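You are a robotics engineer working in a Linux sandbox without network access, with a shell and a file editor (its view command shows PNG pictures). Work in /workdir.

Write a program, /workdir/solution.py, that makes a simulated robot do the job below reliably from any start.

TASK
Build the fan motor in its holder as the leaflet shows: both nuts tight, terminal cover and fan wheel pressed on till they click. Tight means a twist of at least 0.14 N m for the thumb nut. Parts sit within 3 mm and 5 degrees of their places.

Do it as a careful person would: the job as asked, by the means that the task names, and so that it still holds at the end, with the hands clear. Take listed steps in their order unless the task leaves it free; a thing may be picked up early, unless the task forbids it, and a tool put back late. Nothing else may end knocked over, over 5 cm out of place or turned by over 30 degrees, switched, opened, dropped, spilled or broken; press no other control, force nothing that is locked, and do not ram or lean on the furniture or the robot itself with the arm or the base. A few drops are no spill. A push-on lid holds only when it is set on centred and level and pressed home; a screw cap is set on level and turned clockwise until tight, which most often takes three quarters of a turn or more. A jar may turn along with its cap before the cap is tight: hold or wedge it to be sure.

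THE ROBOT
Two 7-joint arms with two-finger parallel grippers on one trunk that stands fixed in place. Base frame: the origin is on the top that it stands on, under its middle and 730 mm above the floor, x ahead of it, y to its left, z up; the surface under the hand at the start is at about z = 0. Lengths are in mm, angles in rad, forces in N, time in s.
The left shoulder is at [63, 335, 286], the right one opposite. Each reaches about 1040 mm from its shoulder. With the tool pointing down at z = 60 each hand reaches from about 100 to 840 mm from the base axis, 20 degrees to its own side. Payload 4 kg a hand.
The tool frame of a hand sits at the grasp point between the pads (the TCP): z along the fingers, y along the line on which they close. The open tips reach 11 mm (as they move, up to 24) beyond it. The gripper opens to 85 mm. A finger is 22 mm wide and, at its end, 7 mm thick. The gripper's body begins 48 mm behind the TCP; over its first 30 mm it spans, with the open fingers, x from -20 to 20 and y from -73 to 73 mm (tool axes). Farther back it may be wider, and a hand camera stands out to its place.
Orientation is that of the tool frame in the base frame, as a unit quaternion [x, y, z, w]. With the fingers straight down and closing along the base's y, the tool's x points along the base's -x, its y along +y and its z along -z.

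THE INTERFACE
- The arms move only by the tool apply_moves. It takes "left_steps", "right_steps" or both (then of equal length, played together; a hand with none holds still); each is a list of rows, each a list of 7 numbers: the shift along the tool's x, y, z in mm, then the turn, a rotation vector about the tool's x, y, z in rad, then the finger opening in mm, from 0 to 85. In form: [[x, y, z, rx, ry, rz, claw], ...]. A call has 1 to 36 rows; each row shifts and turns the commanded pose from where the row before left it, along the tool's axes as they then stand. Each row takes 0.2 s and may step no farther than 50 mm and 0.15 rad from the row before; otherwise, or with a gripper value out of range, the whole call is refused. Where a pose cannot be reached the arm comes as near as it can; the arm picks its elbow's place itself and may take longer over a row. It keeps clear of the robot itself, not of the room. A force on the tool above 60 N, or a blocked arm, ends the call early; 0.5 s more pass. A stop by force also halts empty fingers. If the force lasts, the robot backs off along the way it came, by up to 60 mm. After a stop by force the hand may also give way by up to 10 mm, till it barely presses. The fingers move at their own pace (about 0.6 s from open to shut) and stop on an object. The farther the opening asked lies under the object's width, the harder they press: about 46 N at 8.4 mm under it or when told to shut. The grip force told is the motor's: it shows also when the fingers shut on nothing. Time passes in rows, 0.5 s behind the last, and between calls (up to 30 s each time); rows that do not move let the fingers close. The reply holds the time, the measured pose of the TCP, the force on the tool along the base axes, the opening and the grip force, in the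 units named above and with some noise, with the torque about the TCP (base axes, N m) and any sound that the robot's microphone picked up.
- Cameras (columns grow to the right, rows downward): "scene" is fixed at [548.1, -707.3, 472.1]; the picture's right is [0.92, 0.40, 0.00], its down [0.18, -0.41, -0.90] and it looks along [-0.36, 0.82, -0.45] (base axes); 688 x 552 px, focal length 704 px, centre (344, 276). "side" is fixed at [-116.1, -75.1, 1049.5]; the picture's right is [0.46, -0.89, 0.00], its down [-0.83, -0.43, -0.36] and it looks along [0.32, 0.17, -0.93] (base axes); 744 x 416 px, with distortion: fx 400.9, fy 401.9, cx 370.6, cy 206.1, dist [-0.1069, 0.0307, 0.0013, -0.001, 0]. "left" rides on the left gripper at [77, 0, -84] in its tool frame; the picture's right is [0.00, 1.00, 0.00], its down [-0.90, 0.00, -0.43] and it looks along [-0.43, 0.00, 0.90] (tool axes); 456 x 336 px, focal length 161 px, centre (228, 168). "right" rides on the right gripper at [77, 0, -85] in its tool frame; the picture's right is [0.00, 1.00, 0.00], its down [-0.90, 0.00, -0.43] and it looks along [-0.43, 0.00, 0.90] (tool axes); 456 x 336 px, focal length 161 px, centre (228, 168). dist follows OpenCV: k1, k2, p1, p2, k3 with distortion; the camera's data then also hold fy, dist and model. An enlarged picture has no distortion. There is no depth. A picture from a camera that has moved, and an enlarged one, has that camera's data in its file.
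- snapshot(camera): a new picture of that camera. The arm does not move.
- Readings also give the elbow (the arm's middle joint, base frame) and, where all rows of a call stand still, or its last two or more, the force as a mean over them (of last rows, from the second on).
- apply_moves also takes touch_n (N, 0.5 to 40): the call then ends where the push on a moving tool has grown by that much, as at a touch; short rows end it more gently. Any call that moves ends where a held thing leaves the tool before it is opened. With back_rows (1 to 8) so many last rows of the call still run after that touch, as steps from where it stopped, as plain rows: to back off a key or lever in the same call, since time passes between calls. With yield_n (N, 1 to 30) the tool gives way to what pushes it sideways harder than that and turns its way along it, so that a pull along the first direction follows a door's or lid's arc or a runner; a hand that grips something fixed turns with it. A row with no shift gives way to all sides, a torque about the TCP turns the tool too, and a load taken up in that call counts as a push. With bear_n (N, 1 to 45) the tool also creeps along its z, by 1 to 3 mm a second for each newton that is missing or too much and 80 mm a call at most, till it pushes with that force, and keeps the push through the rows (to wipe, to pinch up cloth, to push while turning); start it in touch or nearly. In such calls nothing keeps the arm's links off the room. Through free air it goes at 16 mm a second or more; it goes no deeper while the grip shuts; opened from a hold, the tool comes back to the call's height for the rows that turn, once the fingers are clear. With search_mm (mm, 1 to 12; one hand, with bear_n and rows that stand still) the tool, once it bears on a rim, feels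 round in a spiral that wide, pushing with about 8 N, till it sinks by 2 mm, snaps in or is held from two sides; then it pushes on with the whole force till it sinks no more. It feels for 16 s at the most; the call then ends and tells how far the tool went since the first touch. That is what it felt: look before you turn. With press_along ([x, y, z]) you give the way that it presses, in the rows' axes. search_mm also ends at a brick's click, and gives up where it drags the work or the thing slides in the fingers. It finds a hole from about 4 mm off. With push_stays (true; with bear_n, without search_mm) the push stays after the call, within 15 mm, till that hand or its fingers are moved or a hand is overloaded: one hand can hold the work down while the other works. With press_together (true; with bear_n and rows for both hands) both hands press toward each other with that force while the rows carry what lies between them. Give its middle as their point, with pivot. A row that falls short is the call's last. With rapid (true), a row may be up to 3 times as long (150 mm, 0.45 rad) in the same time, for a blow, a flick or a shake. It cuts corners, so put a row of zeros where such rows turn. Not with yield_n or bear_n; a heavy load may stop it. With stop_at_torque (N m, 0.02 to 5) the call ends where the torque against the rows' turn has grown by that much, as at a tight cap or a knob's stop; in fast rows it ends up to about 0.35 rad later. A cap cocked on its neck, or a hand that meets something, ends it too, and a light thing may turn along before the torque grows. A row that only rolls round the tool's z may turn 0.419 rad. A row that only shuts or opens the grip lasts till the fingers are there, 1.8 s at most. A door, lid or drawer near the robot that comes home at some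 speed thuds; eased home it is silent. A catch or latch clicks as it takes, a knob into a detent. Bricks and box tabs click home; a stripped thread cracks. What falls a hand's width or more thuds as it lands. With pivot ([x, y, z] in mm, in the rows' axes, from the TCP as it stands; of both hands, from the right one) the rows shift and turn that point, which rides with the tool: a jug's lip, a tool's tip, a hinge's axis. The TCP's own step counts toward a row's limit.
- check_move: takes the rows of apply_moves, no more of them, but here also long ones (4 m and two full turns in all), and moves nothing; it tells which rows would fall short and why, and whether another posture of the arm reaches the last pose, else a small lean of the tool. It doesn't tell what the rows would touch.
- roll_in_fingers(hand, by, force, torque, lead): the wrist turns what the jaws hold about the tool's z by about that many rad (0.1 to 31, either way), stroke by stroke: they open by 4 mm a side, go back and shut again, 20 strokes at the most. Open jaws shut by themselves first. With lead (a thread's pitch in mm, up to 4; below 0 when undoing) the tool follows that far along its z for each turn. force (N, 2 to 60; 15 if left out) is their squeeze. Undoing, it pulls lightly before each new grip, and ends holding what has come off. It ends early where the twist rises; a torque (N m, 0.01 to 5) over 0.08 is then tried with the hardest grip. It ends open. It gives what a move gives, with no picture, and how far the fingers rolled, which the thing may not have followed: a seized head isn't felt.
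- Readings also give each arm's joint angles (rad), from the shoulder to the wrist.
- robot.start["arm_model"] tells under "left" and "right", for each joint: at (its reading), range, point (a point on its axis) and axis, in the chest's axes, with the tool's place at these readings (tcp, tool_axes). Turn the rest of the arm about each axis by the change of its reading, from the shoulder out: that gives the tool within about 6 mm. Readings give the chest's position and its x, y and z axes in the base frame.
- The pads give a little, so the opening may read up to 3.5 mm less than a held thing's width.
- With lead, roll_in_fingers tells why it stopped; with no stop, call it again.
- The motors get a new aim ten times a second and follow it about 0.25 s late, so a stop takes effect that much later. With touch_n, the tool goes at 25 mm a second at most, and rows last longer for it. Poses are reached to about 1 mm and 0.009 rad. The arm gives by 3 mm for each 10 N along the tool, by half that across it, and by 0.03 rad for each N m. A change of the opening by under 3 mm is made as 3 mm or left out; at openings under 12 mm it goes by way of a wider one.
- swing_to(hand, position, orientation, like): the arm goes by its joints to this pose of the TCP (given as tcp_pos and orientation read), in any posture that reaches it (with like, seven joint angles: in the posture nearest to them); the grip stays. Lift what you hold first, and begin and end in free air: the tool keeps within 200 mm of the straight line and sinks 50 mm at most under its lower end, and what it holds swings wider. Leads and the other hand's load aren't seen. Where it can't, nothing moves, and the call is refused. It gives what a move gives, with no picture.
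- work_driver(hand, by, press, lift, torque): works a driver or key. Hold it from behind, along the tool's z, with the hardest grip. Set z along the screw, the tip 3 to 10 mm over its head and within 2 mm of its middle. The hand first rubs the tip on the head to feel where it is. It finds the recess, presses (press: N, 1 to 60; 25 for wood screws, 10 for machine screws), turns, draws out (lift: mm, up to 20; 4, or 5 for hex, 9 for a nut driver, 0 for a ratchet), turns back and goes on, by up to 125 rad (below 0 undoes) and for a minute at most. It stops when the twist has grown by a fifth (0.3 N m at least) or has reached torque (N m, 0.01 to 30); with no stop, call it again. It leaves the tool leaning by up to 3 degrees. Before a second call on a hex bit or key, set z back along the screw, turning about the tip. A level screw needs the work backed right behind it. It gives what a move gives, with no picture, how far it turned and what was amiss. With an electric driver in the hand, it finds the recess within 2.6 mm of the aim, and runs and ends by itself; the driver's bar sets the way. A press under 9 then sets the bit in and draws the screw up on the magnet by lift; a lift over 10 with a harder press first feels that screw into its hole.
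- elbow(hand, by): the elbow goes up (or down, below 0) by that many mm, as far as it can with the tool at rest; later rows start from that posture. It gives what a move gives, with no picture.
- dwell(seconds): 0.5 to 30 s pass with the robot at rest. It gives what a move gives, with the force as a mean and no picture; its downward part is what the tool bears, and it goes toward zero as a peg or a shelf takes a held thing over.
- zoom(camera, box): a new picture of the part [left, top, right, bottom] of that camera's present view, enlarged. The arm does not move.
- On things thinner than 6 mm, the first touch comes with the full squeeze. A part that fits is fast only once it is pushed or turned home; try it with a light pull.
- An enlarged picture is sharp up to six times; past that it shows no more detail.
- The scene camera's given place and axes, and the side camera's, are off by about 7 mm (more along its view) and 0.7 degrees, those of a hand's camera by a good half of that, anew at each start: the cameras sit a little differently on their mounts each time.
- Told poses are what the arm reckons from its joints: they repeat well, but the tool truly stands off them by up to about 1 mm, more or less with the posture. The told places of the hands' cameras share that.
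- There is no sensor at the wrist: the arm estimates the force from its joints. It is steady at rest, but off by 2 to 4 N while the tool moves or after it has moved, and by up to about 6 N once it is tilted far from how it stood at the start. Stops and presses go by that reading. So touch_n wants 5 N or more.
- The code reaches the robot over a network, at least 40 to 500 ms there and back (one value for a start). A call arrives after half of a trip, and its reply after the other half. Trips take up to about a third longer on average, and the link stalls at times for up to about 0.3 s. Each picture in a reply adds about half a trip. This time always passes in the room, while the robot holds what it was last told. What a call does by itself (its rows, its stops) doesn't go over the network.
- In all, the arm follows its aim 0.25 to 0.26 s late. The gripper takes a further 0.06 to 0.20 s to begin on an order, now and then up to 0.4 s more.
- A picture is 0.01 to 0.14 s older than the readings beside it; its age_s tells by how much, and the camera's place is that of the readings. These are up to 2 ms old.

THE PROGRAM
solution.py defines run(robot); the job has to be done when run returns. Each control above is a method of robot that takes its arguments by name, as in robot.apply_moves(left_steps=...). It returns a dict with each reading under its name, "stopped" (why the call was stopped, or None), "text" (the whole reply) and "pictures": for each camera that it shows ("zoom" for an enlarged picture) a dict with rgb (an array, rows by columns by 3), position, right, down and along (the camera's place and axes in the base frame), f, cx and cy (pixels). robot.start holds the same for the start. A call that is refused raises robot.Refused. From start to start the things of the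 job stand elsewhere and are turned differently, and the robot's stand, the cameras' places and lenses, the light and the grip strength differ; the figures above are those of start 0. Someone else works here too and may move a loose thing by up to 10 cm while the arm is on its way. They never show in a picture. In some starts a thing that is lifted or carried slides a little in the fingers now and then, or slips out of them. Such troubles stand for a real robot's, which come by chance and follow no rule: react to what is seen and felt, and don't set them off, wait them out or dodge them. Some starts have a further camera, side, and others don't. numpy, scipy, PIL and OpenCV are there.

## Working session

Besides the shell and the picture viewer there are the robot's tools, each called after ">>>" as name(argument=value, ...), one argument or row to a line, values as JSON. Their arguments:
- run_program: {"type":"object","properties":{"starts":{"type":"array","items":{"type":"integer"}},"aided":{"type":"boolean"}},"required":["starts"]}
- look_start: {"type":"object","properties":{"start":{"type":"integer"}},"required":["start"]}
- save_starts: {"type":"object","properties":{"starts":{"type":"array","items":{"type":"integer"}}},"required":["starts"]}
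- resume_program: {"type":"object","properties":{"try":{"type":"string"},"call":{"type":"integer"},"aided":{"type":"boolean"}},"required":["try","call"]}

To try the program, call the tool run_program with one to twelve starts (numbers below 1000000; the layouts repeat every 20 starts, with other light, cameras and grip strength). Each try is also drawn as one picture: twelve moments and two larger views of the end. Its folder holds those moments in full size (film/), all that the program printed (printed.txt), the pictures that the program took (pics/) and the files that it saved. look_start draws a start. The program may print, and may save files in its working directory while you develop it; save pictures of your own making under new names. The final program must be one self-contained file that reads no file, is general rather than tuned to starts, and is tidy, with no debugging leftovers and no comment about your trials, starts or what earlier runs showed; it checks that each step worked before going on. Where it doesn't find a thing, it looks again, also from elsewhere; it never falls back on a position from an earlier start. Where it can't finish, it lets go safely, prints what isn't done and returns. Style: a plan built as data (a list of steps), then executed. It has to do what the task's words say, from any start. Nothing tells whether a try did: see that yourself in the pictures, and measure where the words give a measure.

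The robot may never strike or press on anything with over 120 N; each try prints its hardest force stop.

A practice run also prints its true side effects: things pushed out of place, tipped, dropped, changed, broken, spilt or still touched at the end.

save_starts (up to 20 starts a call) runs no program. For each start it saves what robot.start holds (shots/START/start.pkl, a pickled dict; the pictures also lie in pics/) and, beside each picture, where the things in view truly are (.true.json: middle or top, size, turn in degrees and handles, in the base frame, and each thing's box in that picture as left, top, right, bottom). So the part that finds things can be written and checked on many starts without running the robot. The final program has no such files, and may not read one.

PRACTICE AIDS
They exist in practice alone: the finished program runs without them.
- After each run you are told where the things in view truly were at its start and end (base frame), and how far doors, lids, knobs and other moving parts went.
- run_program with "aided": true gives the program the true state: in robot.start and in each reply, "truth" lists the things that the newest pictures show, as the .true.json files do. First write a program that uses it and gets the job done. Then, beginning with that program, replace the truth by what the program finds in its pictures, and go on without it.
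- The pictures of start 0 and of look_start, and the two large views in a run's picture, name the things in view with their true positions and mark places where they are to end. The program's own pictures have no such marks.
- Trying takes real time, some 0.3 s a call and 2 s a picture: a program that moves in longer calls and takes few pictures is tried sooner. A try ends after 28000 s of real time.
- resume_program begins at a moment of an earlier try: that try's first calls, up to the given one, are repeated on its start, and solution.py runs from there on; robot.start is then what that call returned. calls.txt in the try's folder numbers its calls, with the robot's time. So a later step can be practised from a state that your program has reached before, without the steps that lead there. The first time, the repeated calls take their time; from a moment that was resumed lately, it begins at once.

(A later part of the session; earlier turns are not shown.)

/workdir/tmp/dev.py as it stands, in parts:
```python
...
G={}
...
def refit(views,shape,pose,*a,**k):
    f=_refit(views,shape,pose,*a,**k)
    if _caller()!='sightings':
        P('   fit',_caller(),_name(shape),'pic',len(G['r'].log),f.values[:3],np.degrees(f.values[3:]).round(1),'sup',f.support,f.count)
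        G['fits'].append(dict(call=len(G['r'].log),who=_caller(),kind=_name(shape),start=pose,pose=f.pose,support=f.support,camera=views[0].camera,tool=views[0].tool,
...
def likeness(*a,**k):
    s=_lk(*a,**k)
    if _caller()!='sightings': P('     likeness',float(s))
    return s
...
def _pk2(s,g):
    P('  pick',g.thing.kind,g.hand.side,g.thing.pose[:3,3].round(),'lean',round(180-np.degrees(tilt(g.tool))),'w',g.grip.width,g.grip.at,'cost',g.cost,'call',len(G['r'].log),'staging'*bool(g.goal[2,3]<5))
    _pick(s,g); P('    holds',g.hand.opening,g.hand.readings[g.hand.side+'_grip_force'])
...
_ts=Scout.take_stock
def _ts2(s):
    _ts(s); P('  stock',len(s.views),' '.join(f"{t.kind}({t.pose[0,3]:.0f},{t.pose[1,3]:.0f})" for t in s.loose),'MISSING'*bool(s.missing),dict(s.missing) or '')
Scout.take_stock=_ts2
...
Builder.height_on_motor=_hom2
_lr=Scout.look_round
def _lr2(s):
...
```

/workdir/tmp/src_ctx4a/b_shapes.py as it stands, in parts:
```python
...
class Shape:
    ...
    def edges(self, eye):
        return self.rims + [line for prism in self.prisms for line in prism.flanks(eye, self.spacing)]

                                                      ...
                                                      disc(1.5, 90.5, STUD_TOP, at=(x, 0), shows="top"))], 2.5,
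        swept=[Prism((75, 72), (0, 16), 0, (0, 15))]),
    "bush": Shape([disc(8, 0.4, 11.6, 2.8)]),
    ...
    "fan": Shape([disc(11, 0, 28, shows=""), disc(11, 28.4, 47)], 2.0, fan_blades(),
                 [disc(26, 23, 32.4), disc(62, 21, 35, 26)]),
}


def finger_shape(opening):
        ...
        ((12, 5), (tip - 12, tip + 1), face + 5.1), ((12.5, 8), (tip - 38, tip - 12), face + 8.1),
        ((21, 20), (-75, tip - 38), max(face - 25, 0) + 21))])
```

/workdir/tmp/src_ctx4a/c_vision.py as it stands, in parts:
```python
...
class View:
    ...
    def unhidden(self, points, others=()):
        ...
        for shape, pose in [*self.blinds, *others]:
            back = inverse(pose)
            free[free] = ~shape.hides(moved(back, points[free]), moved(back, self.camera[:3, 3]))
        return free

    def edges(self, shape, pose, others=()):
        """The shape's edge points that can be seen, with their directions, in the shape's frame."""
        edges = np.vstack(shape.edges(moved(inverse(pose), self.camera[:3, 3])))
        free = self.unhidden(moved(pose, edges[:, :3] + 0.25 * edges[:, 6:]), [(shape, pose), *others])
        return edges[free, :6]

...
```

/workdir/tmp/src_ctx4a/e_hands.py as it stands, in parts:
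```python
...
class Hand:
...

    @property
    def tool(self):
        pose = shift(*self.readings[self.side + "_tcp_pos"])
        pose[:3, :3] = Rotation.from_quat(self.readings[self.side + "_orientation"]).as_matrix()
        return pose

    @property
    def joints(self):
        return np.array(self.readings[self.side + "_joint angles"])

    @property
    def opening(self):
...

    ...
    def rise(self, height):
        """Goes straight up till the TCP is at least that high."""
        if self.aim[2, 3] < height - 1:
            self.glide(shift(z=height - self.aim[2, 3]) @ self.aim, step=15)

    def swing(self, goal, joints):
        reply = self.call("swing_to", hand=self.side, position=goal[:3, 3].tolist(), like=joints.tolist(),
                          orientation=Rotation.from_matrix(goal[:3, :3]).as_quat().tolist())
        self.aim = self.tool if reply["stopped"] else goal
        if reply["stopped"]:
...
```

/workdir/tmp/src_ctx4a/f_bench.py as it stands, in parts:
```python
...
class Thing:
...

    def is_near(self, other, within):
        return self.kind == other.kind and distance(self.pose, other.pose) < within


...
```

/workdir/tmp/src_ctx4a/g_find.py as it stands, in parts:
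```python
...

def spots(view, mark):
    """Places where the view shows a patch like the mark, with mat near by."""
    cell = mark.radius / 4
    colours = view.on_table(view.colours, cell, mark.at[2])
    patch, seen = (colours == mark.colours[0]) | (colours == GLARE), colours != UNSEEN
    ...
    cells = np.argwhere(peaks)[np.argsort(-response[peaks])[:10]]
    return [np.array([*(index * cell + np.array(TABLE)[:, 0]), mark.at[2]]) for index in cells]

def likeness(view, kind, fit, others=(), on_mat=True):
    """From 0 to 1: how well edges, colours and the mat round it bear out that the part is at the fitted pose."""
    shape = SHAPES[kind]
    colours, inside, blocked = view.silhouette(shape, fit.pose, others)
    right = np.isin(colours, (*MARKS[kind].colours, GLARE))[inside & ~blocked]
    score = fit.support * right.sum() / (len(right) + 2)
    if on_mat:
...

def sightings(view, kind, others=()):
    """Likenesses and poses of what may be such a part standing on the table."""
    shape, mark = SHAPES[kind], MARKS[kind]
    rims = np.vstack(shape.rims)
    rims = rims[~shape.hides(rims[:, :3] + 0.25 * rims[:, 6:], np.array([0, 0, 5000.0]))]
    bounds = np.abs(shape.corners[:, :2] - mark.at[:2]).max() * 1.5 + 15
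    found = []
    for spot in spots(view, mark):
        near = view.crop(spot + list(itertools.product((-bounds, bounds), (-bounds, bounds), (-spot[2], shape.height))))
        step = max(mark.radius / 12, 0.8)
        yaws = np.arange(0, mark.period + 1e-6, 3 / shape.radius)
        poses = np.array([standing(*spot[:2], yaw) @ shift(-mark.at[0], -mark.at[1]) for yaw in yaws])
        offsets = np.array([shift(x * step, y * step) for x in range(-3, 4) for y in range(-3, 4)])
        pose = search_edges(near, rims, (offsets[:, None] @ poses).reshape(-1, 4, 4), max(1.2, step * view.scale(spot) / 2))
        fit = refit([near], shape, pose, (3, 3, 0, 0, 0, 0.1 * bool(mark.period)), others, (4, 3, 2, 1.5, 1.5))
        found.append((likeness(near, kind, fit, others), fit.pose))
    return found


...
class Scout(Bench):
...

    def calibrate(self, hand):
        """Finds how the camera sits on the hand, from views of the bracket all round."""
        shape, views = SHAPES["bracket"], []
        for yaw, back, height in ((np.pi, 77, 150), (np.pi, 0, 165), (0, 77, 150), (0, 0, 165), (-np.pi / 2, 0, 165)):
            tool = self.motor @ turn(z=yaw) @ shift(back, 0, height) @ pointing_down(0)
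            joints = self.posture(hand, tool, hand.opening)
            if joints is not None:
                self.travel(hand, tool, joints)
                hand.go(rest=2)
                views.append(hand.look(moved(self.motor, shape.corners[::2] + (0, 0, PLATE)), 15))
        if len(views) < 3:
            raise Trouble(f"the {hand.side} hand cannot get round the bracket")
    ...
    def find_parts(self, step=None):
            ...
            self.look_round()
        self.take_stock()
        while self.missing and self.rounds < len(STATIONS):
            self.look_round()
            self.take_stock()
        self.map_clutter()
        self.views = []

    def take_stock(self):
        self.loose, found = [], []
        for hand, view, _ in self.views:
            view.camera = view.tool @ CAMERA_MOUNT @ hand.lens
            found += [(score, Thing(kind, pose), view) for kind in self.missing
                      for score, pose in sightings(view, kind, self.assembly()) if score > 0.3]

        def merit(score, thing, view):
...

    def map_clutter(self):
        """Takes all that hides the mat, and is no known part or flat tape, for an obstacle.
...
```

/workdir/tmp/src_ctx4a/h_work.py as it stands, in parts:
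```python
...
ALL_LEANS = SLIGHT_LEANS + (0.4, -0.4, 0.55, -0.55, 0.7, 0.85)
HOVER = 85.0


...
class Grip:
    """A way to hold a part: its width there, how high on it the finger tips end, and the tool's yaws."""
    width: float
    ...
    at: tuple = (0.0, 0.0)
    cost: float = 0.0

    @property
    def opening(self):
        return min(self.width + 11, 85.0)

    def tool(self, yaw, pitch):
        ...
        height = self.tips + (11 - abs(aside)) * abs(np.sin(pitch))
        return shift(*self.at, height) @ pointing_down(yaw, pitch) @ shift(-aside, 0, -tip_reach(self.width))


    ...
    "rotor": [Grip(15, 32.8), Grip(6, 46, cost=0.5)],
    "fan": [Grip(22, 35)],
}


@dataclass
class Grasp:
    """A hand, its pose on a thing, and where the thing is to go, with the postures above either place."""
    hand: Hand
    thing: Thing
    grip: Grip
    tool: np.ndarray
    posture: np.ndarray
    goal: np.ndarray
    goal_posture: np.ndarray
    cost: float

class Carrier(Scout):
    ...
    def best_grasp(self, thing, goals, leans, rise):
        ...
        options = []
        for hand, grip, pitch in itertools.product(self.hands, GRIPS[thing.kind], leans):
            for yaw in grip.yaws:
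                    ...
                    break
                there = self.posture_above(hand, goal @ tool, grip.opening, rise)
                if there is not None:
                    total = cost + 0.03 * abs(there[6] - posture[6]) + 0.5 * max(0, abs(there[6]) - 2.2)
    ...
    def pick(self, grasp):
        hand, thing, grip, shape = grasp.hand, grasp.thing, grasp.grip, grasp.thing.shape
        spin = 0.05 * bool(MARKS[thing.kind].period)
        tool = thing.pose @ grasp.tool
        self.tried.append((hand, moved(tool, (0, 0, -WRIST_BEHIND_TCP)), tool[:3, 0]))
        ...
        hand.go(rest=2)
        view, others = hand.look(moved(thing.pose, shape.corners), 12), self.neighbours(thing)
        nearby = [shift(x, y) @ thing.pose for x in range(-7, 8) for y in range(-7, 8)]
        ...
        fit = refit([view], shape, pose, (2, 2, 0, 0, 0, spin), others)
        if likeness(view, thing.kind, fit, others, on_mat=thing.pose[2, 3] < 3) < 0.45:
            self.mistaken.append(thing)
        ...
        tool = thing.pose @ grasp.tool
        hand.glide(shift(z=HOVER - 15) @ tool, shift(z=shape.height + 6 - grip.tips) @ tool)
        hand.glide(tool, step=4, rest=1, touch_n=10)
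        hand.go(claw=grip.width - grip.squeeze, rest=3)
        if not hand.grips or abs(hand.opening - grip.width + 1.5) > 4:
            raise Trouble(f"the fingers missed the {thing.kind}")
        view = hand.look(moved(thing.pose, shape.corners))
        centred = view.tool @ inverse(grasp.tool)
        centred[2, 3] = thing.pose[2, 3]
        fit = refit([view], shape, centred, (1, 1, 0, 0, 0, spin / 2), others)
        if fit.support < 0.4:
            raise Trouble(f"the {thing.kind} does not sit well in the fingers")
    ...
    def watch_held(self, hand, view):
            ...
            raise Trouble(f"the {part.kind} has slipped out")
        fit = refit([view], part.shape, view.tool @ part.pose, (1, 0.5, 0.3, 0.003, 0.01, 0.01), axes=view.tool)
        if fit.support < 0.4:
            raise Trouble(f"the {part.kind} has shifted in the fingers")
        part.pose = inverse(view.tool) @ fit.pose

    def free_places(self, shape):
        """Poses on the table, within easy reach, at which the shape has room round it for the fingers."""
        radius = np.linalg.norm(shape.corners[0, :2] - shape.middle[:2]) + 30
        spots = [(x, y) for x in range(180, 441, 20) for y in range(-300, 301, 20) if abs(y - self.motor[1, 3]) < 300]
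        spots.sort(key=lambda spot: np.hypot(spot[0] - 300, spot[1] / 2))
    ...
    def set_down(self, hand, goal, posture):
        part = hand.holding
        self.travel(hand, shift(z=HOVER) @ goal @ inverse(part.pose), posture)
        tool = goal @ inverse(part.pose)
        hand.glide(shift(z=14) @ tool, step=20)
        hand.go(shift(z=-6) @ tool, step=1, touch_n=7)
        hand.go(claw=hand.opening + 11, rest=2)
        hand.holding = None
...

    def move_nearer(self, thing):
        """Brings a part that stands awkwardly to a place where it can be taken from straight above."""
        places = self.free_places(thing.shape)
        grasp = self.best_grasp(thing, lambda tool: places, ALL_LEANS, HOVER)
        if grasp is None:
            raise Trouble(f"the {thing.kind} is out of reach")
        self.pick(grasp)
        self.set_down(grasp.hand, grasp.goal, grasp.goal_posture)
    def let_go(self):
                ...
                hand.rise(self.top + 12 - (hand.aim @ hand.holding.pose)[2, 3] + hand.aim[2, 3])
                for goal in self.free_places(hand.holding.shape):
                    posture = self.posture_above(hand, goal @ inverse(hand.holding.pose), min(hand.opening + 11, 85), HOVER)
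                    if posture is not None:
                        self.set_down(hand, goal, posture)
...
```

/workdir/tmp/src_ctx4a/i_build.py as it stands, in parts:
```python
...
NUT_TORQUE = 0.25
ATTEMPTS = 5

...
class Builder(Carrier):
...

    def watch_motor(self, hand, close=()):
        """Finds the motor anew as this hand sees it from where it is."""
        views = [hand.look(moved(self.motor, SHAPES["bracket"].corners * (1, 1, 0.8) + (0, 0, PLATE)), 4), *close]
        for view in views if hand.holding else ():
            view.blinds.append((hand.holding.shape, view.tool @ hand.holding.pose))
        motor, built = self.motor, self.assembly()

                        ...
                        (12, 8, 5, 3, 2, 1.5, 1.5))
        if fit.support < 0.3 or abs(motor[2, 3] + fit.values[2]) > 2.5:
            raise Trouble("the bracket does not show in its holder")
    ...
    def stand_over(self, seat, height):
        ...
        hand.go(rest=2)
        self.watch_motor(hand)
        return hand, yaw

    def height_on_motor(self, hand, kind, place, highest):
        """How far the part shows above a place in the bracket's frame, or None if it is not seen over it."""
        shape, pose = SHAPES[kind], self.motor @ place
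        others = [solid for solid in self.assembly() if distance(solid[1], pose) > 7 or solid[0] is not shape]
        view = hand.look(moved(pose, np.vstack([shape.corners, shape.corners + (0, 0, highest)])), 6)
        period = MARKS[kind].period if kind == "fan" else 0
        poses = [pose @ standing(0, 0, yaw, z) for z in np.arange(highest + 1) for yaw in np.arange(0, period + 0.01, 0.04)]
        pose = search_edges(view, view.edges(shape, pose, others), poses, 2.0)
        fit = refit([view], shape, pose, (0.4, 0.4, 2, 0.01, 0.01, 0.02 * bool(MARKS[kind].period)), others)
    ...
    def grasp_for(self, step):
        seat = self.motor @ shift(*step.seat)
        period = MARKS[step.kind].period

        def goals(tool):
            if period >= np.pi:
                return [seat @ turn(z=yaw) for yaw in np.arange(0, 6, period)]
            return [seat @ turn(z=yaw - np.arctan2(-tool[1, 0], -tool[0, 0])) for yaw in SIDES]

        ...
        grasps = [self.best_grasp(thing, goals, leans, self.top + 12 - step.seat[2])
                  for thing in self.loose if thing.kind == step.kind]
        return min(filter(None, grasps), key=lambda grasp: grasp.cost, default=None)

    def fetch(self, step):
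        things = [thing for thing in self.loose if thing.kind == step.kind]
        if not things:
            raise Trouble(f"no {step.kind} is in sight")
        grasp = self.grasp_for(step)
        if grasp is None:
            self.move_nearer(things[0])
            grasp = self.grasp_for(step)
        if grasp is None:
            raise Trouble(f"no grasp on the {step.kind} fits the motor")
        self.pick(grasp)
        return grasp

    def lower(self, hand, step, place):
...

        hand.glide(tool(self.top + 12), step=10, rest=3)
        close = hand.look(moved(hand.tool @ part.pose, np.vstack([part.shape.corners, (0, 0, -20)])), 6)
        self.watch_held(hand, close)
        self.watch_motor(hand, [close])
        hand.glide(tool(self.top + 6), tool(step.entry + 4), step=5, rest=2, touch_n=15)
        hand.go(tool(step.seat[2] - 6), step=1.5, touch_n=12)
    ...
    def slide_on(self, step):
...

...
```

```bash
cd /workdir && python - <<'E'
def sub(path,*pairs):
    s=open(path).read()
    for a,b in pairs:
        assert s.count(a)==1,(path,a,s.count(a))
        s=s.replace(a,b)
    open(path,'w').write(s)
open('tmp/ed.py','w').write('''def sub(path,*pairs):
    path='/workdir/'+path; s=open(path).read()
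    for a,b in pairs:
        assert s.count(a)==1,(path,a,s.count(a))
        s=s.replace(a,b)
    open(path,'w').write(s)
''')
sub('src/b_shapes.py',
("swept=[Prism((75, 72), (0, 16), 0, (0, 15))]","swept=[Prism((75, 72), (0, 13.5), 0, (0, 15))]"),
("""                 [disc(26, 23, 32.4), disc(62, 21, 35, 26)]),
}
""","""                 [disc(radius, low, high, at=moved(turn(z=k * 2 * np.pi / 5), (out, 0, 0))[:2]) for k in range(5)
                  for radius, low, high, out in ((12, 24, 32.4, 21), (21, 21, 35, 42))]),
}
GRIPPED_SHAPES = dict(SHAPES, bush=Shape([disc(7.2, 0.4, 11.6, 2.5)]))


def tipped(degrees, height, over, spin=0.0):
    \"\"\"The pose of a part tipped about y, with the point of its axis at `over` that high over the origin.\"\"\"
    return shift(z=height) @ turn(y=np.radians(degrees)) @ turn(z=spin) @ shift(z=-over)


UPRIGHT = np.eye(4)
# The ways in which a part may lie after a fall, each with its width along y (None if it is held as when upright).
FALLS = {
    "bush": [(tipped(90, 8, 7), 16)],
    "spacer": [(tipped(90, 6.15, 11), 12.3)],
    "collar": [(tipped(90, 7.5, 4), 15)],
    "nut": [(tipped(90, 10.6, 14), 21.5), (tipped(66, 11.9, 14), 21.5), (tipped(180, 6, 14), 21.5)],
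    "cover": [(tipped(90, 6.25, 8, np.pi / 2), 20.6), (tipped(90, 10.25, 8), 12.6), (tipped(180, 7, 7, np.pi / 2), 20.6)],
    "bridge": [(tipped(90, 11, 4, np.pi / 2), 76), (tipped(180, 10, 4, np.pi / 2), 76)],
    "strap": [(tipped(90, 11, 4, np.pi / 2), 76), (tipped(180, 7, 4, np.pi / 2), 76)],
    "stator": [],
    "rotor": [(tipped(90, 15, 25), 30), (tipped(105, 16, 25), 30)],
    "fan": [(tipped(30, 5.5, 0, -0.6), None)],
}


def rests(kind):
    return [UPRIGHT] + [pose for pose, _ in FALLS[kind]]
"""),
("max(face - 25, 0) + 21","max(face - 25, 8) + 21"))
sub('src/c_vision.py',
("""            back = inverse(pose)
            free[free] = ~shape.hides(moved(back, points[free]), moved(back, self.camera[:3, 3]))""",
"""            back = inverse(pose)
            free[free] = ~shape.hides(moved(back, points[free]), moved(back, self.camera[:3, 3]), swept=True)"""),
("""        edges = np.vstack(shape.edges(moved(inverse(pose), self.camera[:3, 3])))
        free = self.unhidden(moved(pose, edges[:, :3] + 0.25 * edges[:, 6:]), [(shape, pose), *others])
        return edges[free, :6]""",
"""        edges = shape.edges(moved(inverse(pose), self.camera[:3, 3]))
        return edges[self.unhidden(moved(pose, edges[:, :3] + 0.25 * edges[:, 6:]), others), :6]"""))
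sub('src/b_shapes.py',
("""        return self.rims + [line for prism in self.prisms for line in prism.flanks(eye, self.spacing)]""",
"""        \"\"\"The edge points that the shape itself does not hide from the eye.\"\"\"
        edges = np.vstack(self.rims + [line for prism in self.prisms for line in prism.flanks(eye, self.spacing)])
        return edges[~self.hides(edges[:, :3] + 0.25 * edges[:, 6:], eye)]"""))
sub('src/e_hands.py',
("""        if self.aim[2, 3] < height - 1:
            self.glide(shift(z=height - self.aim[2, 3]) @ self.aim, step=15)
""","""        if self.aim[2, 3] < height - 1:
            stopped = self.go(shift(z=height - self.aim[2, 3]) @ self.aim, step=15)["stopped"]
            if distance(self.tool, self.aim) > 1.5:
                self.aim = self.tool
            if stopped:
                raise Trouble(stopped)
"""))
sub('src/f_bench.py',
("""    def is_near(self, other, within):
        return self.kind == other.kind and distance(self.pose, other.pose) < within
""","""    @property
    def corners(self):
        return moved(self.pose, self.shape.corners)

    @property
    def middle(self):
        return moved(self.pose, self.shape.middle)

    def is_near(self, other, within):
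        return self.kind == other.kind and np.linalg.norm(self.middle - other.middle) < within
"""))
sub('src/g_find.py',
('''def spots(view, mark):
    """Places where the view shows a patch like the mark, with mat near by."""
    cell = mark.radius / 4
    colours = view.on_table(view.colours, cell, mark.at[2])''','''def spots(view, mark, height):
    """Places at that height where the view shows a patch like the mark, with mat near by."""
    cell = mark.radius / 4
    colours = view.on_table(view.colours, cell, height)'''),
("[:, 0]), mark.at[2]])","[:, 0]), height])"),
('''def sightings(view, kind, others=()):
    """Likenesses and poses of what may be such a part standing on the table."""
    shape, mark = SHAPES[kind], MARKS[kind]
    rims = np.vstack(shape.rims)
    rims = rims[~shape.hides(rims[:, :3] + 0.25 * rims[:, 6:], np.array([0, 0, 5000.0]))]
    bounds = np.abs(shape.corners[:, :2] - mark.at[:2]).max() * 1.5 + 15
    found = []
    for spot in spots(view, mark):
        near = view.crop(spot + list(itertools.product((-bounds, bounds), (-bounds, bounds), (-spot[2], shape.height))))
        step = max(mark.radius / 12, 0.8)
        yaws = np.arange(0, mark.period + 1e-6, 3 / shape.radius)
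        poses = np.array([standing(*spot[:2], yaw) @ shift(-mark.at[0], -mark.at[1]) for yaw in yaws])
        offsets = np.array([shift(x * step, y * step) for x in range(-3, 4) for y in range(-3, 4)])
        pose = search_edges(near, rims, (offsets[:, None] @ poses).reshape(-1, 4, 4), max(1.2, step * view.scale(spot) / 2))
        fit = refit([near], shape, pose, (3, 3, 0, 0, 0, 0.1 * bool(mark.period)), others, (4, 3, 2, 1.5, 1.5))
        found.append((likeness(near, kind, fit, others), fit.pose))
    return found
''','''def period(kind, pose):
    """The least turn about the vertical after which a part in this pose looks the same; 0 for any turn."""
    return MARKS[kind].period if abs(pose[2, 2]) > 0.99 else 2 * np.pi


def sightings(view, kind, others=(), rest=UPRIGHT):
    """Likenesses and poses of what may be such a part, resting on the table in the given way."""
    shape, mark = SHAPES[kind], MARKS[kind]
    edges, patch = shape.edges(5000 * rest[2, :3]), moved(rest, mark.at)
    bounds = np.linalg.norm(shape.corners - mark.at, axis=1).max() + 15
    step = max(mark.radius / 12, 0.8)
    yaws = np.arange(0, period(kind, rest) + 1e-6, 3 / shape.radius)
    offsets = np.array([shift(x * step, y * step) for x in range(-3, 4) for y in range(-3, 4)])
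    found = []
    for spot in spots(view, mark, patch[2]):
        near = view.crop(spot + list(itertools.product((-bounds, bounds), (-bounds, bounds), (-spot[2], shape.height))))
        poses = np.array([standing(*spot[:2], yaw) @ shift(*-patch[:2]) @ rest for yaw in yaws])
        blur = max(1.2, step * view.scale(spot) / 2)
        pose = search_edges(near, edges, (offsets[:, None] @ poses).reshape(-1, 4, 4), blur)
        fit = refit([near], shape, pose, (3, 3, 0, 0, 0, 0.1 * (len(yaws) > 1)), others, (3 * blur, 3, 2, 1.5, 1.5))
        found.append((likeness(near, kind, fit, others), fit.pose))
    return found
'''),
('''    def calibrate(self, hand):
        """Finds how the camera sits on the hand, from views of the bracket all round."""
        shape, views = SHAPES["bracket"], []
        for yaw, back, height in ((np.pi, 77, 150), (np.pi, 0, 165), (0, 77, 150), (0, 0, 165), (-np.pi / 2, 0, 165)):
            tool = self.motor @ turn(z=yaw) @ shift(back, 0, height) @ pointing_down(0)
            joints = self.posture(hand, tool, hand.opening)
            if joints is not None:
                self.travel(hand, tool, joints)
                hand.go(rest=2)
                views.append(hand.look(moved(self.motor, shape.corners[::2] + (0, 0, PLATE)), 15))
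''','''    def views_from(self, hand, tools, points, margin):
        """Enlarged pictures of the points, from those of the tool poses that the hand can take."""
        views = []
        for tool in tools:
            joints = self.posture(hand, tool, hand.opening)
            if joints is not None:
                self.travel(hand, tool, joints)
                hand.go(rest=2)
                views.append(hand.look(points, margin))
        return views

    def calibrate(self, hand):
        """Finds how the camera sits on the hand, from views of the bracket all round."""
        shape = SHAPES["bracket"]
        tools = [self.motor @ turn(z=yaw) @ shift(back, 0, height) @ pointing_down(0) for yaw, back, height in (
            (np.pi, 77, 150), (np.pi, 0, 165), (0, 77, 150), (0, 0, 165), (-np.pi / 2, 0, 165))]
        views = self.views_from(hand, tools, moved(self.motor, shape.corners[::2] + (0, 0, PLATE)), 15)
'''),
('''        self.take_stock()
        while self.missing and self.rounds < len(STATIONS):
            self.look_round()
            self.take_stock()
        self.map_clutter()
        self.views = []

    def take_stock(self):
        self.loose, found = [], []
        for hand, view, _ in self.views:
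            view.camera = view.tool @ CAMERA_MOUNT @ hand.lens
            found += [(score, Thing(kind, pose), view) for kind in self.missing
                      for score, pose in sightings(view, kind, self.assembly()) if score > 0.3]
''','''        while True:
            self.loose = []
            self.take_stock(slice(1))
            self.take_stock(slice(1, None))
            if not self.missing or self.rounds >= len(STATIONS):
                break
            self.look_round()
        self.map_clutter()
        self.views = []

    def take_stock(self, ways):
        """Adds the likeliest sightings of missing parts, for a slice of the ways in which they may rest."""
        found = []
        for hand, view, _ in self.views:
            view.camera = view.tool @ CAMERA_MOUNT @ hand.lens
            found += [(score, Thing(kind, pose), view) for kind in self.missing for rest in rests(kind)[ways]
                      for score, pose in sightings(view, kind, self.solids(), rest) if score > 0.3]
'''),
('''    def map_clutter(self):''','''    def inspect(self, thing):
        """Looks at a part closely from several sides, to tell how it lies."""
        def stations(hand):
            tools = [standing(*thing.middle[:2], yaw, 125) @ shift(-25) @ pointing_down(0) for yaw in (-2.4, -0.8, 0.8, 2.4)]
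            return [tool for tool in tools if self.posture(hand, tool, 60) is not None] or [
                tool for tool in (standing(*thing.middle[:2], yaw, 150) @ pointing_down(0, lean) for yaw in ROUND[::3]
                                  for lean in (0.5,)) if self.posture(hand, tool, 60) is not None][::2]

        hand = max(self.hands, key=lambda hand: len(stations(hand)))
        hand.go(claw=60, rest=1)
        views, others = self.views_from(hand, stations(hand), thing.corners, 25), self.solids(thing)
        best, evidence = None, 0
        for rest in rests(thing.kind):
            found = [entry for view in views for entry in sightings(view, thing.kind, others, rest)]
            sway = float(rest is not UPRIGHT)
            for _, pose in sorted(found, key=lambda entry: -entry[0])[:3]:
                sigmas = (1, 1, 0.7 * sway, 0.03 * sway, 0.03 * sway, 0.1 * bool(period(thing.kind, rest)))
                fit = refit(views, thing.shape, pose, sigmas, others)
                score = np.mean([likeness(view, thing.kind, fit, others) for view in views])
                if fit.count * (score - 0.4) > evidence:
                    best, evidence = fit.pose, fit.count * (score - 0.4)
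        if best is None:
            self.mistaken.append(thing)
            raise Trouble(f"the {thing.kind} is not where it was seen")
        thing.pose = best

    def map_clutter(self):'''))
E
grep -n "ROUND" src/*.py | head
```

```text
src/g_find.py:199:                tool for tool in (standing(*thing.middle[:2], yaw, 150) @ pointing_down(0, lean) for yaw in ROUND[::3]
src/h_work.py:5:ROUND = tuple(np.arange(24) * np.pi / 12)
src/h_work.py:16:    yaws: tuple = ROUND
src/h_work.py:157:        return [standing(*spot, yaw) @ shift(*-shape.middle[:2]) for spot in places for yaw in ROUND[::3]]
```

```bash
cd /workdir && python - <<'E'
import sys; sys.path.insert(0,'tmp')
from ed import sub
sub('src/g_find.py',
('''            tools = [standing(*thing.middle[:2], yaw, 125) @ shift(-25) @ pointing_down(0) for yaw in (-2.4, -0.8, 0.8, 2.4)]
            return [tool for tool in tools if self.posture(hand, tool, 60) is not None] or [
                tool for tool in (standing(*thing.middle[:2], yaw, 150) @ pointing_down(0, lean) for yaw in ROUND[::3]
                                  for lean in (0.5,)) if self.posture(hand, tool, 60) is not None][::2]
''','''            for lean in (0, 0.5, -0.5):
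                tools = [shift(*thing.middle) @ pointing_down(yaw, lean) @ shift(25, 0, -115) for yaw in range(6)]
                tools = [tool for tool in tools if self.posture(hand, tool, 60) is not None]
                if tools:
                    return tools[::1 + len(tools) // 5]
            return []
'''))
sub('src/h_work.py',
("HOVER = 85.0\n","TIPPING_LEANS = (0.7, -0.7, 0.79, -0.79, 0.87, -0.87, 0.55, -0.55)\nHOVER = 85.0\n"),
('''    """A way to hold a part: its width there, how high on it the finger tips end, and the tool's yaws."""''',
'''    """A way to hold a part that lies as `rest`: its width there, how high the finger tips end, and the tool's yaws."""'''),
('''    cost: float = 0.0

    @property
    def opening''','''    cost: float = 0.0
    rest: np.ndarray = field(default_factory=lambda: UPRIGHT)

    @property
    def opening'''),
('''        return shift(*self.at, height) @ pointing_down(yaw, pitch) @ shift(-aside, 0, -tip_reach(self.width))
''','''        tips = inverse(self.rest) @ shift(*self.at, height) @ pointing_down(yaw, pitch)
        return tips @ shift(-aside, 0, -tip_reach(self.width))
'''),
('''    "fan": [Grip(22, 35)],
}
''','''    "fan": [Grip(22, 35)],
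}


def grips_on(thing):
    """The grips that suit the way in which the thing lies."""
    rest, width = max([(UPRIGHT, None), *FALLS[thing.kind]], key=lambda way: way[0][2, :3] @ thing.pose[2, :3])
    return [Grip(width, 2, SIDES, 5, rest=rest)] if width else GRIPS[thing.kind]


def off_table(tool, opening):
    """The tool pose, raised if need be so that the fingers clear the table."""
    fingers = placed(tool, finger_balls(opening))
    return shift(z=max(0, 1 - (fingers[:, 2] - fingers[:, 3]).min())) @ tool
'''),
("itertools.product(self.hands, GRIPS[thing.kind], leans)","itertools.product(self.hands, grips_on(thing), leans)"),
('''                there = self.posture_above(hand, goal @ tool, grip.opening, rise)
''','''                if (goal @ tool)[2, 2] > -0.55:
                    continue
                there = self.posture_above(hand, off_table(goal @ tool, grip.width), grip.opening, rise)
'''),
('''        spin = 0.05 * bool(MARKS[thing.kind].period)
''','''        spin = 0.05 * bool(period(thing.kind, thing.pose))
'''),
("hand.look(moved(thing.pose, shape.corners), 12)","hand.look(thing.corners, 12)"),
("on_mat=thing.pose[2, 3] < 3) < 0.45","on_mat=thing.corners[:, 2].min() < 3) < 0.45"),
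('''        hand.glide(shift(z=HOVER - 15) @ tool, shift(z=shape.height + 6 - grip.tips) @ tool)
        hand.glide(tool, step=4, rest=1, touch_n=10)
''','''        hand.glide(shift(z=HOVER - 15) @ tool, shift(z=np.ptp(thing.corners[:, 2]) + 6 - grip.tips) @ tool)
        hand.go(tool, step=4, rest=1, touch_n=10)
        if distance(hand.tool, tool) > 3.5:
            raise Trouble(f"the fingers do not get down beside the {thing.kind}")
'''),
('''        view = hand.look(moved(thing.pose, shape.corners))
''','''        view = hand.look(thing.corners)
'''),
('''        fit = refit([view], shape, centred, (1, 1, 0, 0, 0, spin / 2), others)
        if fit.support < 0.4:''','''        fit = refit([view], GRIPPED_SHAPES[thing.kind], centred, (1, 1, 0, 0, 0, spin / 2), others)
        if fit.support < 0.3:'''),
('''        fit = refit([view], part.shape, view.tool @ part.pose, (1, 0.5, 0.3, 0.003, 0.01, 0.01), axes=view.tool)
        if fit.support < 0.4:
''','''        shape, pose = GRIPPED_SHAPES[part.kind], view.tool @ part.pose
        pads = view.tool @ shift(z=tip_reach(hand.opening) - 5)
        slides = [pads @ shift(x, 0, z) @ turn(y=pitch) @ inverse(pads) @ pose
                  for x in range(-5, 6) for z in range(-3, 9) for pitch in np.linspace(-0.2, 0.2, 11)]
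        slid = search_edges(view, view.edges(shape, pose), slides, 2.0)
        fit = refit([view], shape, pose, (1, 0.5, 0.3, 0.003, 0.01, 0.01), axes=view.tool)
        other = refit([view], shape, slid, (1, 0.5, 1, 0.003, 0.03, 0.01), axes=view.tool)
        fit = other if other.support > fit.support + 0.12 else fit
        if fit.support < 0.3:
'''),
('''    def free_places(self, shape):
        """Poses on the table, within easy reach, at which the shape has room round it for the fingers."""
        radius = np.linalg.norm(shape.corners[0, :2] - shape.middle[:2]) + 30
''','''    def free_places(self, shape, rests):
        """Poses on the table, within easy reach, at which the shape rests so and has room round it for the fingers."""
        radius = shape.radius + 30
'''),
('''        return [standing(*spot, yaw) @ shift(*-shape.middle[:2]) for spot in places for yaw in ROUND[::3]]
''','''        return [standing(*spot, yaw) @ shift(*-moved(rest, shape.middle)[:2]) @ rest
                for rest in rests for spot in places for yaw in ROUND[::3]]
'''),
('''        self.travel(hand, shift(z=HOVER) @ goal @ inverse(part.pose), posture)
        tool = goal @ inverse(part.pose)
        hand.glide(shift(z=14) @ tool, step=20)
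        hand.go(shift(z=-6) @ tool, step=1, touch_n=7)
''','''        tool = off_table(goal @ inverse(part.pose), hand.opening)
        self.travel(hand, shift(z=HOVER) @ tool, posture)
        hand.glide(shift(z=12) @ tool, step=20)
        hand.go(shift(z=-6) @ tool, step=1, touch_n=7)
'''),
('''    def move_nearer(self, thing):
        """Brings a part that stands awkwardly to a place where it can be taken from straight above."""
        places = self.free_places(thing.shape)
        grasp = self.best_grasp(thing, lambda tool: places, ALL_LEANS, HOVER)
        if grasp is None:
            raise Trouble(f"the {thing.kind} is out of reach")
''','''    def rearrange(self, thing):
        """Turns a fallen part a quarter turn towards upright, or brings a part to a place that is handier."""
        grip = grips_on(thing)[0]
        places = self.free_places(thing.shape, [grip.rest])
        grasp = None
        if grip.rest is not UPRIGHT:
            better = [rest @ turn(z=spin) for rest in rests(thing.kind) for spin in SIDES
                      if 0.6 < rest[2, 2] - grip.rest[2, 2] < 1.4 and abs(rest[2, 2] - round(rest[2, 2])) < 0.01]
            goals = self.free_places(thing.shape, better)

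            def tipping(lying):
                return self.best_grasp(lying, lambda tool: goals, TIPPING_LEANS, HOVER)

            grasp = tipping(thing)
            places = [] if grasp else [place for place in places[:16] if tipping(Thing(thing.kind, place))]
        grasp = grasp or self.best_grasp(thing, lambda tool: places, ALL_LEANS, HOVER)
        if grasp is None:
            raise Trouble(f"the {thing.kind} is out of reach")
'''),
('''                for goal in self.free_places(hand.holding.shape):
                    posture = self.posture_above(hand, goal @ inverse(hand.holding.pose), min(hand.opening + 11, 85), HOVER)
''','''                for goal in self.free_places(hand.holding.shape, rests(hand.holding.kind)):
                    tool = off_table(goal @ inverse(hand.holding.pose), hand.opening)
                    posture = self.posture_above(hand, tool, min(hand.opening + 11, 85), HOVER)
'''))
sub('src/i_build.py',
("ATTEMPTS = 5","ATTEMPTS = 7"),
('''    def watch_motor(self, hand, close=()):
        """Finds the motor anew as this hand sees it from where it is."""
        views = [hand.look(moved(self.motor, SHAPES["bracket"].corners * (1, 1, 0.8) + (0, 0, PLATE)), 4), *close]
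        for view in views if hand.holding else ():
            view.blinds.append((hand.holding.shape, view.tool @ hand.holding.pose))
''','''    def watch_motor(self, hand, blinds=(), close=()):
        """Finds the motor anew as this hand sees it from where it is, past the shapes in `blinds`."""
        views = [hand.look(moved(self.motor, SHAPES["bracket"].corners * (1, 1, 0.8) + (0, 0, PLATE)), 4), *close]
        for view in views:
            view.blinds += blinds
'''),
("if fit.support < 0.3 or abs(motor","if fit.support < 0.2 or abs(motor"),
('''        hand.go(rest=2)
        self.watch_motor(hand)
        return hand, yaw
''','''        hand.go(rest=2)
        return hand, yaw
'''),
('''        shape, pose = SHAPES[kind], self.motor @ place
        others =''','''        shape = SHAPES[kind]
        self.watch_motor(hand, [(shape, self.motor @ place)])
        pose = self.motor @ place
        others ='''),
('''        period = MARKS[kind].period if kind == "fan" else 0
        poses = [pose @ standing(0, 0, yaw, z) for z in np.arange(highest + 1) for yaw in np.arange(0, period + 0.01, 0.04)]
''','''        yaws = np.arange(0, MARKS[kind].period, 0.04) if kind == "fan" else [0]
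        poses = [pose @ standing(0, 0, yaw, z) for z in np.arange(highest + 1) for yaw in yaws]
'''),
('''        period = MARKS[step.kind].period

        def goals(tool):
            if period >= np.pi:
                return [seat @ turn(z=yaw) for yaw in np.arange(0, 6, period)]
''','''        repeat = MARKS[step.kind].period

        def goals(tool):
            if repeat >= np.pi:
                return [seat @ turn(z=yaw) for yaw in np.arange(0, 6, repeat)]
'''),
("for thing in self.loose if thing.kind == step.kind]\n        return min","for thing in self.loose if thing.kind == step.kind and thing.pose[2, 2] > 0.8]\n        return min"),
('''        things = [thing for thing in self.loose if thing.kind == step.kind]
        if not things:
            raise Trouble(f"no {step.kind} is in sight")
        grasp = self.grasp_for(step)
        if grasp is None:
            self.move_nearer(things[0])
            grasp = self.grasp_for(step)
        if grasp is None:
            raise Trouble(f"no grasp on the {step.kind} fits the motor")
        self.pick(grasp)
        return grasp
''','''        """Picks up a part so that it can be put on, first rearranging one if none lies well."""
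        for moves in range(6):
            things = [thing for thing in self.loose if thing.kind == step.kind]
            if not things:
                raise Trouble(f"no {step.kind} is in sight")
            for thing in things:
                if thing.corners[:, 2].min() < 3 and (self.retrying or moves or thing.pose[2, 2] < 0.99):
                    self.inspect(thing)
            grasp = self.grasp_for(step)
            if grasp:
                self.pick(grasp)
                return grasp
            self.rearrange(things[-1])
        raise Trouble(f"no grasp on the {step.kind} fits the motor")
'''),
('''        hand.glide(tool(self.top + 12), step=10, rest=3)
''','''        hand.rise(tool(self.top + 10)[2, 3])
        hand.glide(tool(self.top + 12), step=10, rest=3)
'''),
("        self.watch_motor(hand, [close])\n","        self.watch_motor(hand, [(part.shape, close.tool @ part.pose)], [close])\n"),
('''        self.watch_motor(hand)
        height = self.height_on_motor(hand, step.kind, place, 6)''','''        height = self.height_on_motor(hand, step.kind, place, 6)'''),
('''        self.watch_motor(hand)
        height = self.height_on_motor(hand, "nut", shift(*step.seat), 8)
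        if "rose''','''        height = self.height_on_motor(hand, "nut", shift(*step.seat), 8)
        if "rose'''),
('''            hand, yaw = self.stand_over(step.seat, self.top + 45)
            tool = self.motor @ shift(*step.seat) @ shift(z=part.shape.height + tip_reach(0)) @ pointing_down(yaw)
''','''            hand, yaw = self.stand_over(step.seat, self.top + 45)
            self.watch_motor(hand)
            tool = self.motor @ shift(*step.seat) @ shift(z=part.shape.height + tip_reach(0)) @ pointing_down(yaw)
'''),
('''        self.stand_over((-45, 0), self.top + 60)
''','''        self.watch_motor(self.stand_over((-45, 0), self.top + 60)[0])
'''))
E
python tmp/calls.py 017_start23 418 421; python tmp/calls.py 017_start23 451 456; python - <<'E'
import pickle
d=pickle.load(open('/workdir/runs/017_start23/log.pkl','rb'))
print(d['log'][453]['reply']['text']); print(d['log'][454]['kw'])
E
```

```text
418 apply_moves left 16 0.0 t 929.2 [384.3, 10.1, 102.2] w 0.0 g 38.2 F [-1.8, 2.2, 3.7] ommanded pose now lies on the row's line, as far along as the tool got   
419 apply_moves left 6 0.0 t 931.0 [384.5, 10.4, 100.7] w 0.0 g 38.1 F [-5.5, 5.6, 21.2]  snap  
420 apply_moves left 3 0.0 t 932.2 [384.2, 10.3, 136.7] w 0.0 g 38.9 F [-0.9, 0.4, 2.2]    
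421 apply_moves left 1 0.0 t 933.1 [384.4, 9.9, 150.3] w 0.0 g 38.8 F [-1.9, 0.1, 3.6]    
451 apply_moves right 16 0.0 t 985.8 [338.8, 10.8, 160.8] w 0.0 g 37.8 F [-1.7, -1.3, 0.4] ommanded pose now lies on the row's line, as far along as the tool got   
452 apply_moves right 6 0.0 t 987.6 [339.6, 12.0, 160.6] w 0.0 g 38.1 F [-3.1, -2.9, 22.0]    
453 apply_moves right 6 0.0 t 989.5 [339.7, 12.4, 160.5] w 0.0 g 38.0 F [-4.5, -4.4, 30.0]    
454 apply_moves right 6 0.0 t 991.3 [339.9, 12.3, 159.5] w 0.0 g 37.7 F [-5.6, -7.3, 36.7]  snap  
455 apply_moves right 2 0.0 t 992.3 [338.5, 10.0, 159.7] w 0.0 g 39.0 F [-1.5, -0.8, -0.8]    
456 apply_moves right 2 0.0 t 993.3 [338.1, 10.5, 187.2] w 0.0 g 38.3 F [-0.2, -1.9, -0.7]    
time: 991.3
left_tcp_pos: [400.3, 370.1, 470.1]
left_orientation: [0.344, 0.939, 0.0, 0.001]
left_wrist_force: [-1.5, 1.7, 2.5]
left_mean force: [-1.54, 1.73, 2.54]
left_ft_torque: [-0.23, -0.17, -0.01]
left_gripper_width: 0.0
left_grip_force: 38.7
left_joint angles: [0.096, 0.084, 0.25, 1.25, -0.023, 1.812, -2.292]
left_elbow: [96.9, 331.9, 705.1]
right_tcp_pos: [339.9, 12.3, 159.5]
right_orientation: [0.7, 0.714, 0.002, 0.003]
right_wrist_force: [-5.6, -7.3, 36.7]
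right_mean force: [-5.79, -7.06, 36.75]
right_ft_torque: [-0.33, -0.08, 0.09]
right_gripper_width: 0.0
right_grip_force: 37.7
right_joint angles: [0.892, 0.473, 0.007, 1.752, 0.003, 0.913, 0.702]
right_elbow: [185.0, -184.0, 660.1]
right joints allow a turn about the tool's z of: [4.712, -3.316]
chest position: [-0.0, 0.1, 285.8]
chest axes: [[1.0, 0.0, 0.0004], [0.0, 1.0, 0.0], [-0.0004, 0.0, 1.0]]
heard: snap
{'right_steps': [[-0.015584976730555537, 0.07410215351132068, -10.49972694784704, 0.0, 0.0, 0.0, 0.0], [-0.015584976730555537, 0.07410215351132068, -10.49972694784704, 0.0, 0.0, 0.0, 0.0]]}
```

```bash
cd /workdir && python - <<'E'
import sys; sys.path.insert(0,'tmp')
from ed import sub
sub('src/e_hands.py',
('''        """Goes straight up till the TCP is at least that high."""
        if self.aim[2, 3] < height - 1:
            stopped = self.go(shift(z=height - self.aim[2, 3]) @ self.aim, step=15)["stopped"]
            if distance(self.tool, self.aim) > 1.5:
                self.aim = self.tool
            if stopped:
                raise Trouble(stopped)
''','''        """Goes straight up till the TCP is at least that high. After a push, the first stretch only unloads the arm."""
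        for _ in range(3):
            if self.aim[2, 3] < height - 1:
                stopped = self.go(shift(z=height - self.aim[2, 3]) @ self.aim, step=15, rest=1)["stopped"]
                if stopped:
                    raise Trouble(stopped)
                if distance(self.tool, self.aim) > 1.5:
                    self.aim = self.tool
'''))
sub('src/i_build.py',
('''                    hand.go(rest=6, bear_n=force)
''','''                    hand.go(rest=6, bear_n=force)
            if not clicked():
                hand.go(shift(z=-3) @ hand.aim, step=1, rest=3)
'''))
sub('tmp/dev.py',
("if _caller()!='sightings':\n        P('   fit'","if _caller()!='sightings':\n        if _caller()!='inspect': P('   fit'"),
("if _caller()!='sightings': P('     likeness'","if _caller() not in('sightings','<listcomp>','inspect'): P('     likeness'"),
("def _ts2(s):\n    _ts(s); P('  stock',len(s.views),' '.join(f\"{t.kind}({t.pose[0,3]:.0f},{t.pose[1,3]:.0f})\" for t in s.loose),","def _ts2(s,w):\n    _ts(s,w)\n    if w.start: P('  stock',len(s.views),' '.join(f\"{t.kind}({t.middle[0]:.0f},{t.middle[1]:.0f}{'/%.0f'%np.degrees(tilt(t.pose)) if t.pose[2,2]<.99 else ''})\" for t in s.loose),"),
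("_lr=Scout.look_round","""_in=Scout.inspect
def _in2(s,t):
    n=len(G['fits']); a=len(G['r'].log); G['r'].tag='inspect'
    try: _in(s,t)
    finally:
        G['r'].tag=''; best={}
        for f in G['fits'][n:]:
            k=round(np.degrees(tilt(f['start']))),round(abs(f['start'][2,0]),1); best[k]=max(best.get(k,0),round(f['support'],2))
        P('  inspect',t.kind,'calls',a,len(G['r'].log),'->',t.middle.round(1),'tilt',round(np.degrees(tilt(t.pose))),best)
Scout.inspect=_in2
_lr=Scout.look_round"""),
("'lean',round(180-np.degrees(tilt(g.tool)))","'lean',round(180-np.degrees(tilt(g.thing.pose@g.tool))),round(180-np.degrees(tilt(g.goal@g.tool)))"),
("'staging'*bool(g.goal[2,3]<5)","'staging'*bool(distance(g.goal,s.motor@shift(z=50))>70)"))
E
python build.py && cat tmp/mem.py | head -40; cat tmp/dry.py; cat tmp/fake.py
```

```text
import sys,resource,time; sys.path.insert(0,'/workdir/tmp')
from ld import *
from fake import Fake
import sol
def pics(run): return sorted(glob.glob(run+'/pics/*_zoom.json'),key=lambda f:int(f.split('/')[-1].split('_')[0]))
def pic(f):
    j=json.load(open(f)); j['rgb']=cv2.imread(f[:-5]+'.png')[:,:,::-1].copy(); return j
if __name__=='__main__':
  for L,m in ((15,(289,61)),(16,(289,10)),(19,(339,60)),(14,(339,10))):
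    F=pics(f'runs/016_start{L}'); B=Builder(Fake(pickle.load(open(f'shots/{L}/start.pkl','rb'))),[s.kind for s in PLAN if s.action=='slide_on']); t=time.time()
    for n in range(4):
        T=[pic(f) for f in F[6*n:6*n+6]]; h=B.hands[n//2]
        p=dict(T[0],rgb=np.vstack([np.hstack([t['rgb'] for t in T[i:i+3]]) for i in (0,3)])); tool=told(p)@inverse(CAMERA_MOUNT)
        v=View(p,told(p),h.mat,[(finger_shape(85),tool)]); v.tool=tool; q=h.arm.solve(tool); o=B.other(h)
        B.views.append((h,v,np.vstack([MAST_BALLS,h.arm.column,*h.arm.links(q)[1:],o.arm.balls(tuple(o.park_joints))])))
    print([(round(s,2),P[:2,3].round()) for _,v,_ in B.views for s,P in sightings(v,'bracket') if s>.3])
    B.motor=standing(*m,-np.pi/2); B.take_stock(); t1=time.time(); B.map_clutter()
    T=truth(L); print(B.missing,[round(min(distance(P,t.pose) for k,P in T if k==t.kind)) for t in B.loose],resource.getrusage(0).ru_maxrss//1024,round(t1-t,1),round(time.time()-t1,1))
    np.save(f'tmp/dry/cl{L}.npy',(B.clutter==0).sum(2))
  ims=[cv2.applyColorMap(np.clip(np.load(f'/workdir/tmp/dry/cl{L}.npy')*16,0,255).astype(np.uint8)[::-1,::-1],cv2.COLORMAP_JET) for L in (15,16,19,14)]
  last=cv2.imread(pics('runs/016_start15')[-49][:-5]+'.png')
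  cv2.imwrite('/workdir/tmp/m.png',np.vstack([np.hstack(ims[:2]),np.hstack(ims[2:])]))
import sys,os,time,json,glob,io,contextlib; sys.path.insert(0,'/workdir/tmp')
import ld, sol
from fake import *
from multiprocessing import Pool
BR={15:(289,60),16:(339,10),19:(339,60),5:(239,60),6:(339,10),10:(339,10),11:(339,-40)}
class F2(Fake):
    def apply_moves(s,**kw):
        if 'touch_n' in kw and kw.get('left_steps',kw.get('right_steps'))[0][2]<1.6 : pass
        return super().apply_moves(**kw)|dict(heard='snap' if 'bear_n' in kw else None)
    def roll_in_fingers(s,**kw): s.R['time']+=13; return s.rep(text='rose to the torque')
def fe(sights,sigmas,reaches): return Fit(np.zeros(len(sigmas)),1.,100,np.zeros(len(sigmas)))
def one(L):
    T=ld.truth(L); b=[P for k,P in T if k=='bracket']
    if not b and L not in BR: return f'{L} no bracket'
    motor=b[0] if b else standing(*BR[L],-np.pi/2)
    runs=glob.glob(f'/workdir/runs/00[89]_start{L}')
    start=pickle.load(open(f'/workdir/shots/{L}/start.pkl','rb'))
    sol.fit_edges=fe; sol.likeness=lambda *a,**k:1.; sol.search_edges=lambda v,e,poses,b: min(poses,key=lambda p:distance(p,np.mean(poses,0))) if len(poses)==225 or len(poses)==441 else poses[2]
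    sol.Hand.grips=property(lambda h: h.holding is not None or getattr(h,'_g',0)>0)
    out=[]
    def fb(s,step):
        s.look_round(); s.motor=motor
        for h in reversed(s.hands): s.calibrate(h)
    def fp(s,step=None):
        if s.fitted or s.loose: return
        s.loose=[Thing(k,P@shift(x=-3.6*(k=='fan'))) for k,P in T if k!='bracket']
        if s.missing: out.append(f'missing {dict(s.missing)}')
        if runs:
            d,o=ld.load(runs[0]); s.views=[]
            for x in o:
                if x['tag']=='survey':
                    h=s.hands[x['side']=='right']; q=np.array(x['R'][h.side+'_joint angles']); ot=s.other(h)
                    s.views.append((h,ld.view(x),np.vstack([MAST_BALLS,h.arm.column,*h.arm.links(q)[1:],ot.arm.balls(tuple(x['R'][ot.side+'_joint angles']))])))
            s.map_clutter(); np.save(f'/workdir/tmp/dry/cl{L}.npy',(s.clutter<-3).sum(2))
    pk=sol.Carrier.__dict__.get('_pk') or sol.Carrier.pick; sol.Carrier._pk=pk
    def pick(s,g):
        out.append(f"{g.thing.kind[:3]}{g.hand.side[0].upper()}"+(f"{180-np.degrees(tilt(g.tool)):.0f}" if tilt(g.tool)<3.1 else '')+('*' if g.goal[2,3]<5 else '')+('E' if g.grip.cost else ''))
        h=g.hand; go=h.go
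        def go2(*a,**k):
            r=go(*a,**k)
            if k.get('claw')==g.grip.width-g.grip.squeeze: h._g=1; h.readings[h.side+'_gripper_width']=g.grip.width
            return r
        h.go=go2
        try: pk(s,g)
        finally: del h.go; h._g=0
    sol.Scout.find_bracket=fb; sol.Scout.find_parts=fp; sol.Carrier.pick=pick
    sol.Builder.height_on_motor=lambda s,h,k,p,hi: 0.
    r=F2(start); t=time.time(); buf=io.StringIO()
    with contextlib.redirect_stdout(buf): sol.run(r)
    msg=list(dict.fromkeys(buf.getvalue().strip().split('\n')))
    return f"{L} t={r.R['time']:.0f} cpu={time.time()-t:.0f} "+' '.join(out)+' '+' / '.join(m[:90] for m in msg[:4])
if __name__=='__main__':
    for x in Pool(2).imap(one,[int(a) for a in sys.argv[1:]] or range(20)): print(x,flush=True)
# kinematic stand-in for dry runs: no physics, blank pictures
import pickle,numpy as np,sys
sys.path.insert(0,'/workdir/tmp')
from sol import *
class Fake:
    class Refused(Exception): pass
    def __init__(s,start):
        s.start=start; s.R={k:v for k,v in start.items() if k!='pictures'}; s.arm={k:Arm(k,start) for k in('left','right')}
        s.T={}
        for k in s.arm:
            T=shift(*start[k+'_tcp_pos']);T[:3,:3]=Rotation.from_quat(start[k+'_orientation']).as_matrix(); s.T[k]=T
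    def rep(s,**kw):
        for k,T in s.T.items(): s.R[k+'_tcp_pos']=T[:3,3].tolist(); s.R[k+'_orientation']=Rotation.from_matrix(T[:3,:3]).as_quat().tolist()
        return dict(s.R,stopped=None,text='',pictures={})|kw
    def apply_moves(s,**kw):
        for k in s.arm:
            for r in kw.get(k+'_steps',[]):
                assert np.linalg.norm(r[:3])<=50.01 and len(kw[k+'_steps'])<=36
                s.T[k]=s.T[k]@twist(r); s.R[k+'_gripper_width']=r[6]; s.R['time']+=.2
                q=np.array(s.R[k+'_joint angles']); q=s.arm[k].solve(s.T[k],s.arm[k].elbow_out(q),q)
                if q is None: print('FAKE: out of reach',k,s.T[k][:3,3])
                else: s.R[k+'_joint angles']=q.tolist()
        s.R['time']+=.7
        return s.rep()
    def swing_to(s,hand,position,orientation,like):
        T=shift(*position);T[:3,:3]=Rotation.from_quat(orientation).as_matrix(); s.T[hand]=T
        s.R['time']+=1+np.abs(np.subtract(like,s.R[hand+'_joint angles'])).max()/.36; s.R[hand+'_joint angles']=like; return s.rep()
    def zoom(s,camera,box):
        C=s.T[camera]@CAMERA_MOUNT; k=456/(box[2]-box[0]); p=s.start['pictures'][camera]
        return s.rep(pictures={'zoom':dict(rgb=np.zeros((336,456,3),np.uint8),position=C[:3,3],right=C[:3,0],down=C[:3,1],along=C[:3,2],f=p['f']*k,cx=(p['cx']-box[0])*k,cy=(p['cy']-box[1])*k)})
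```

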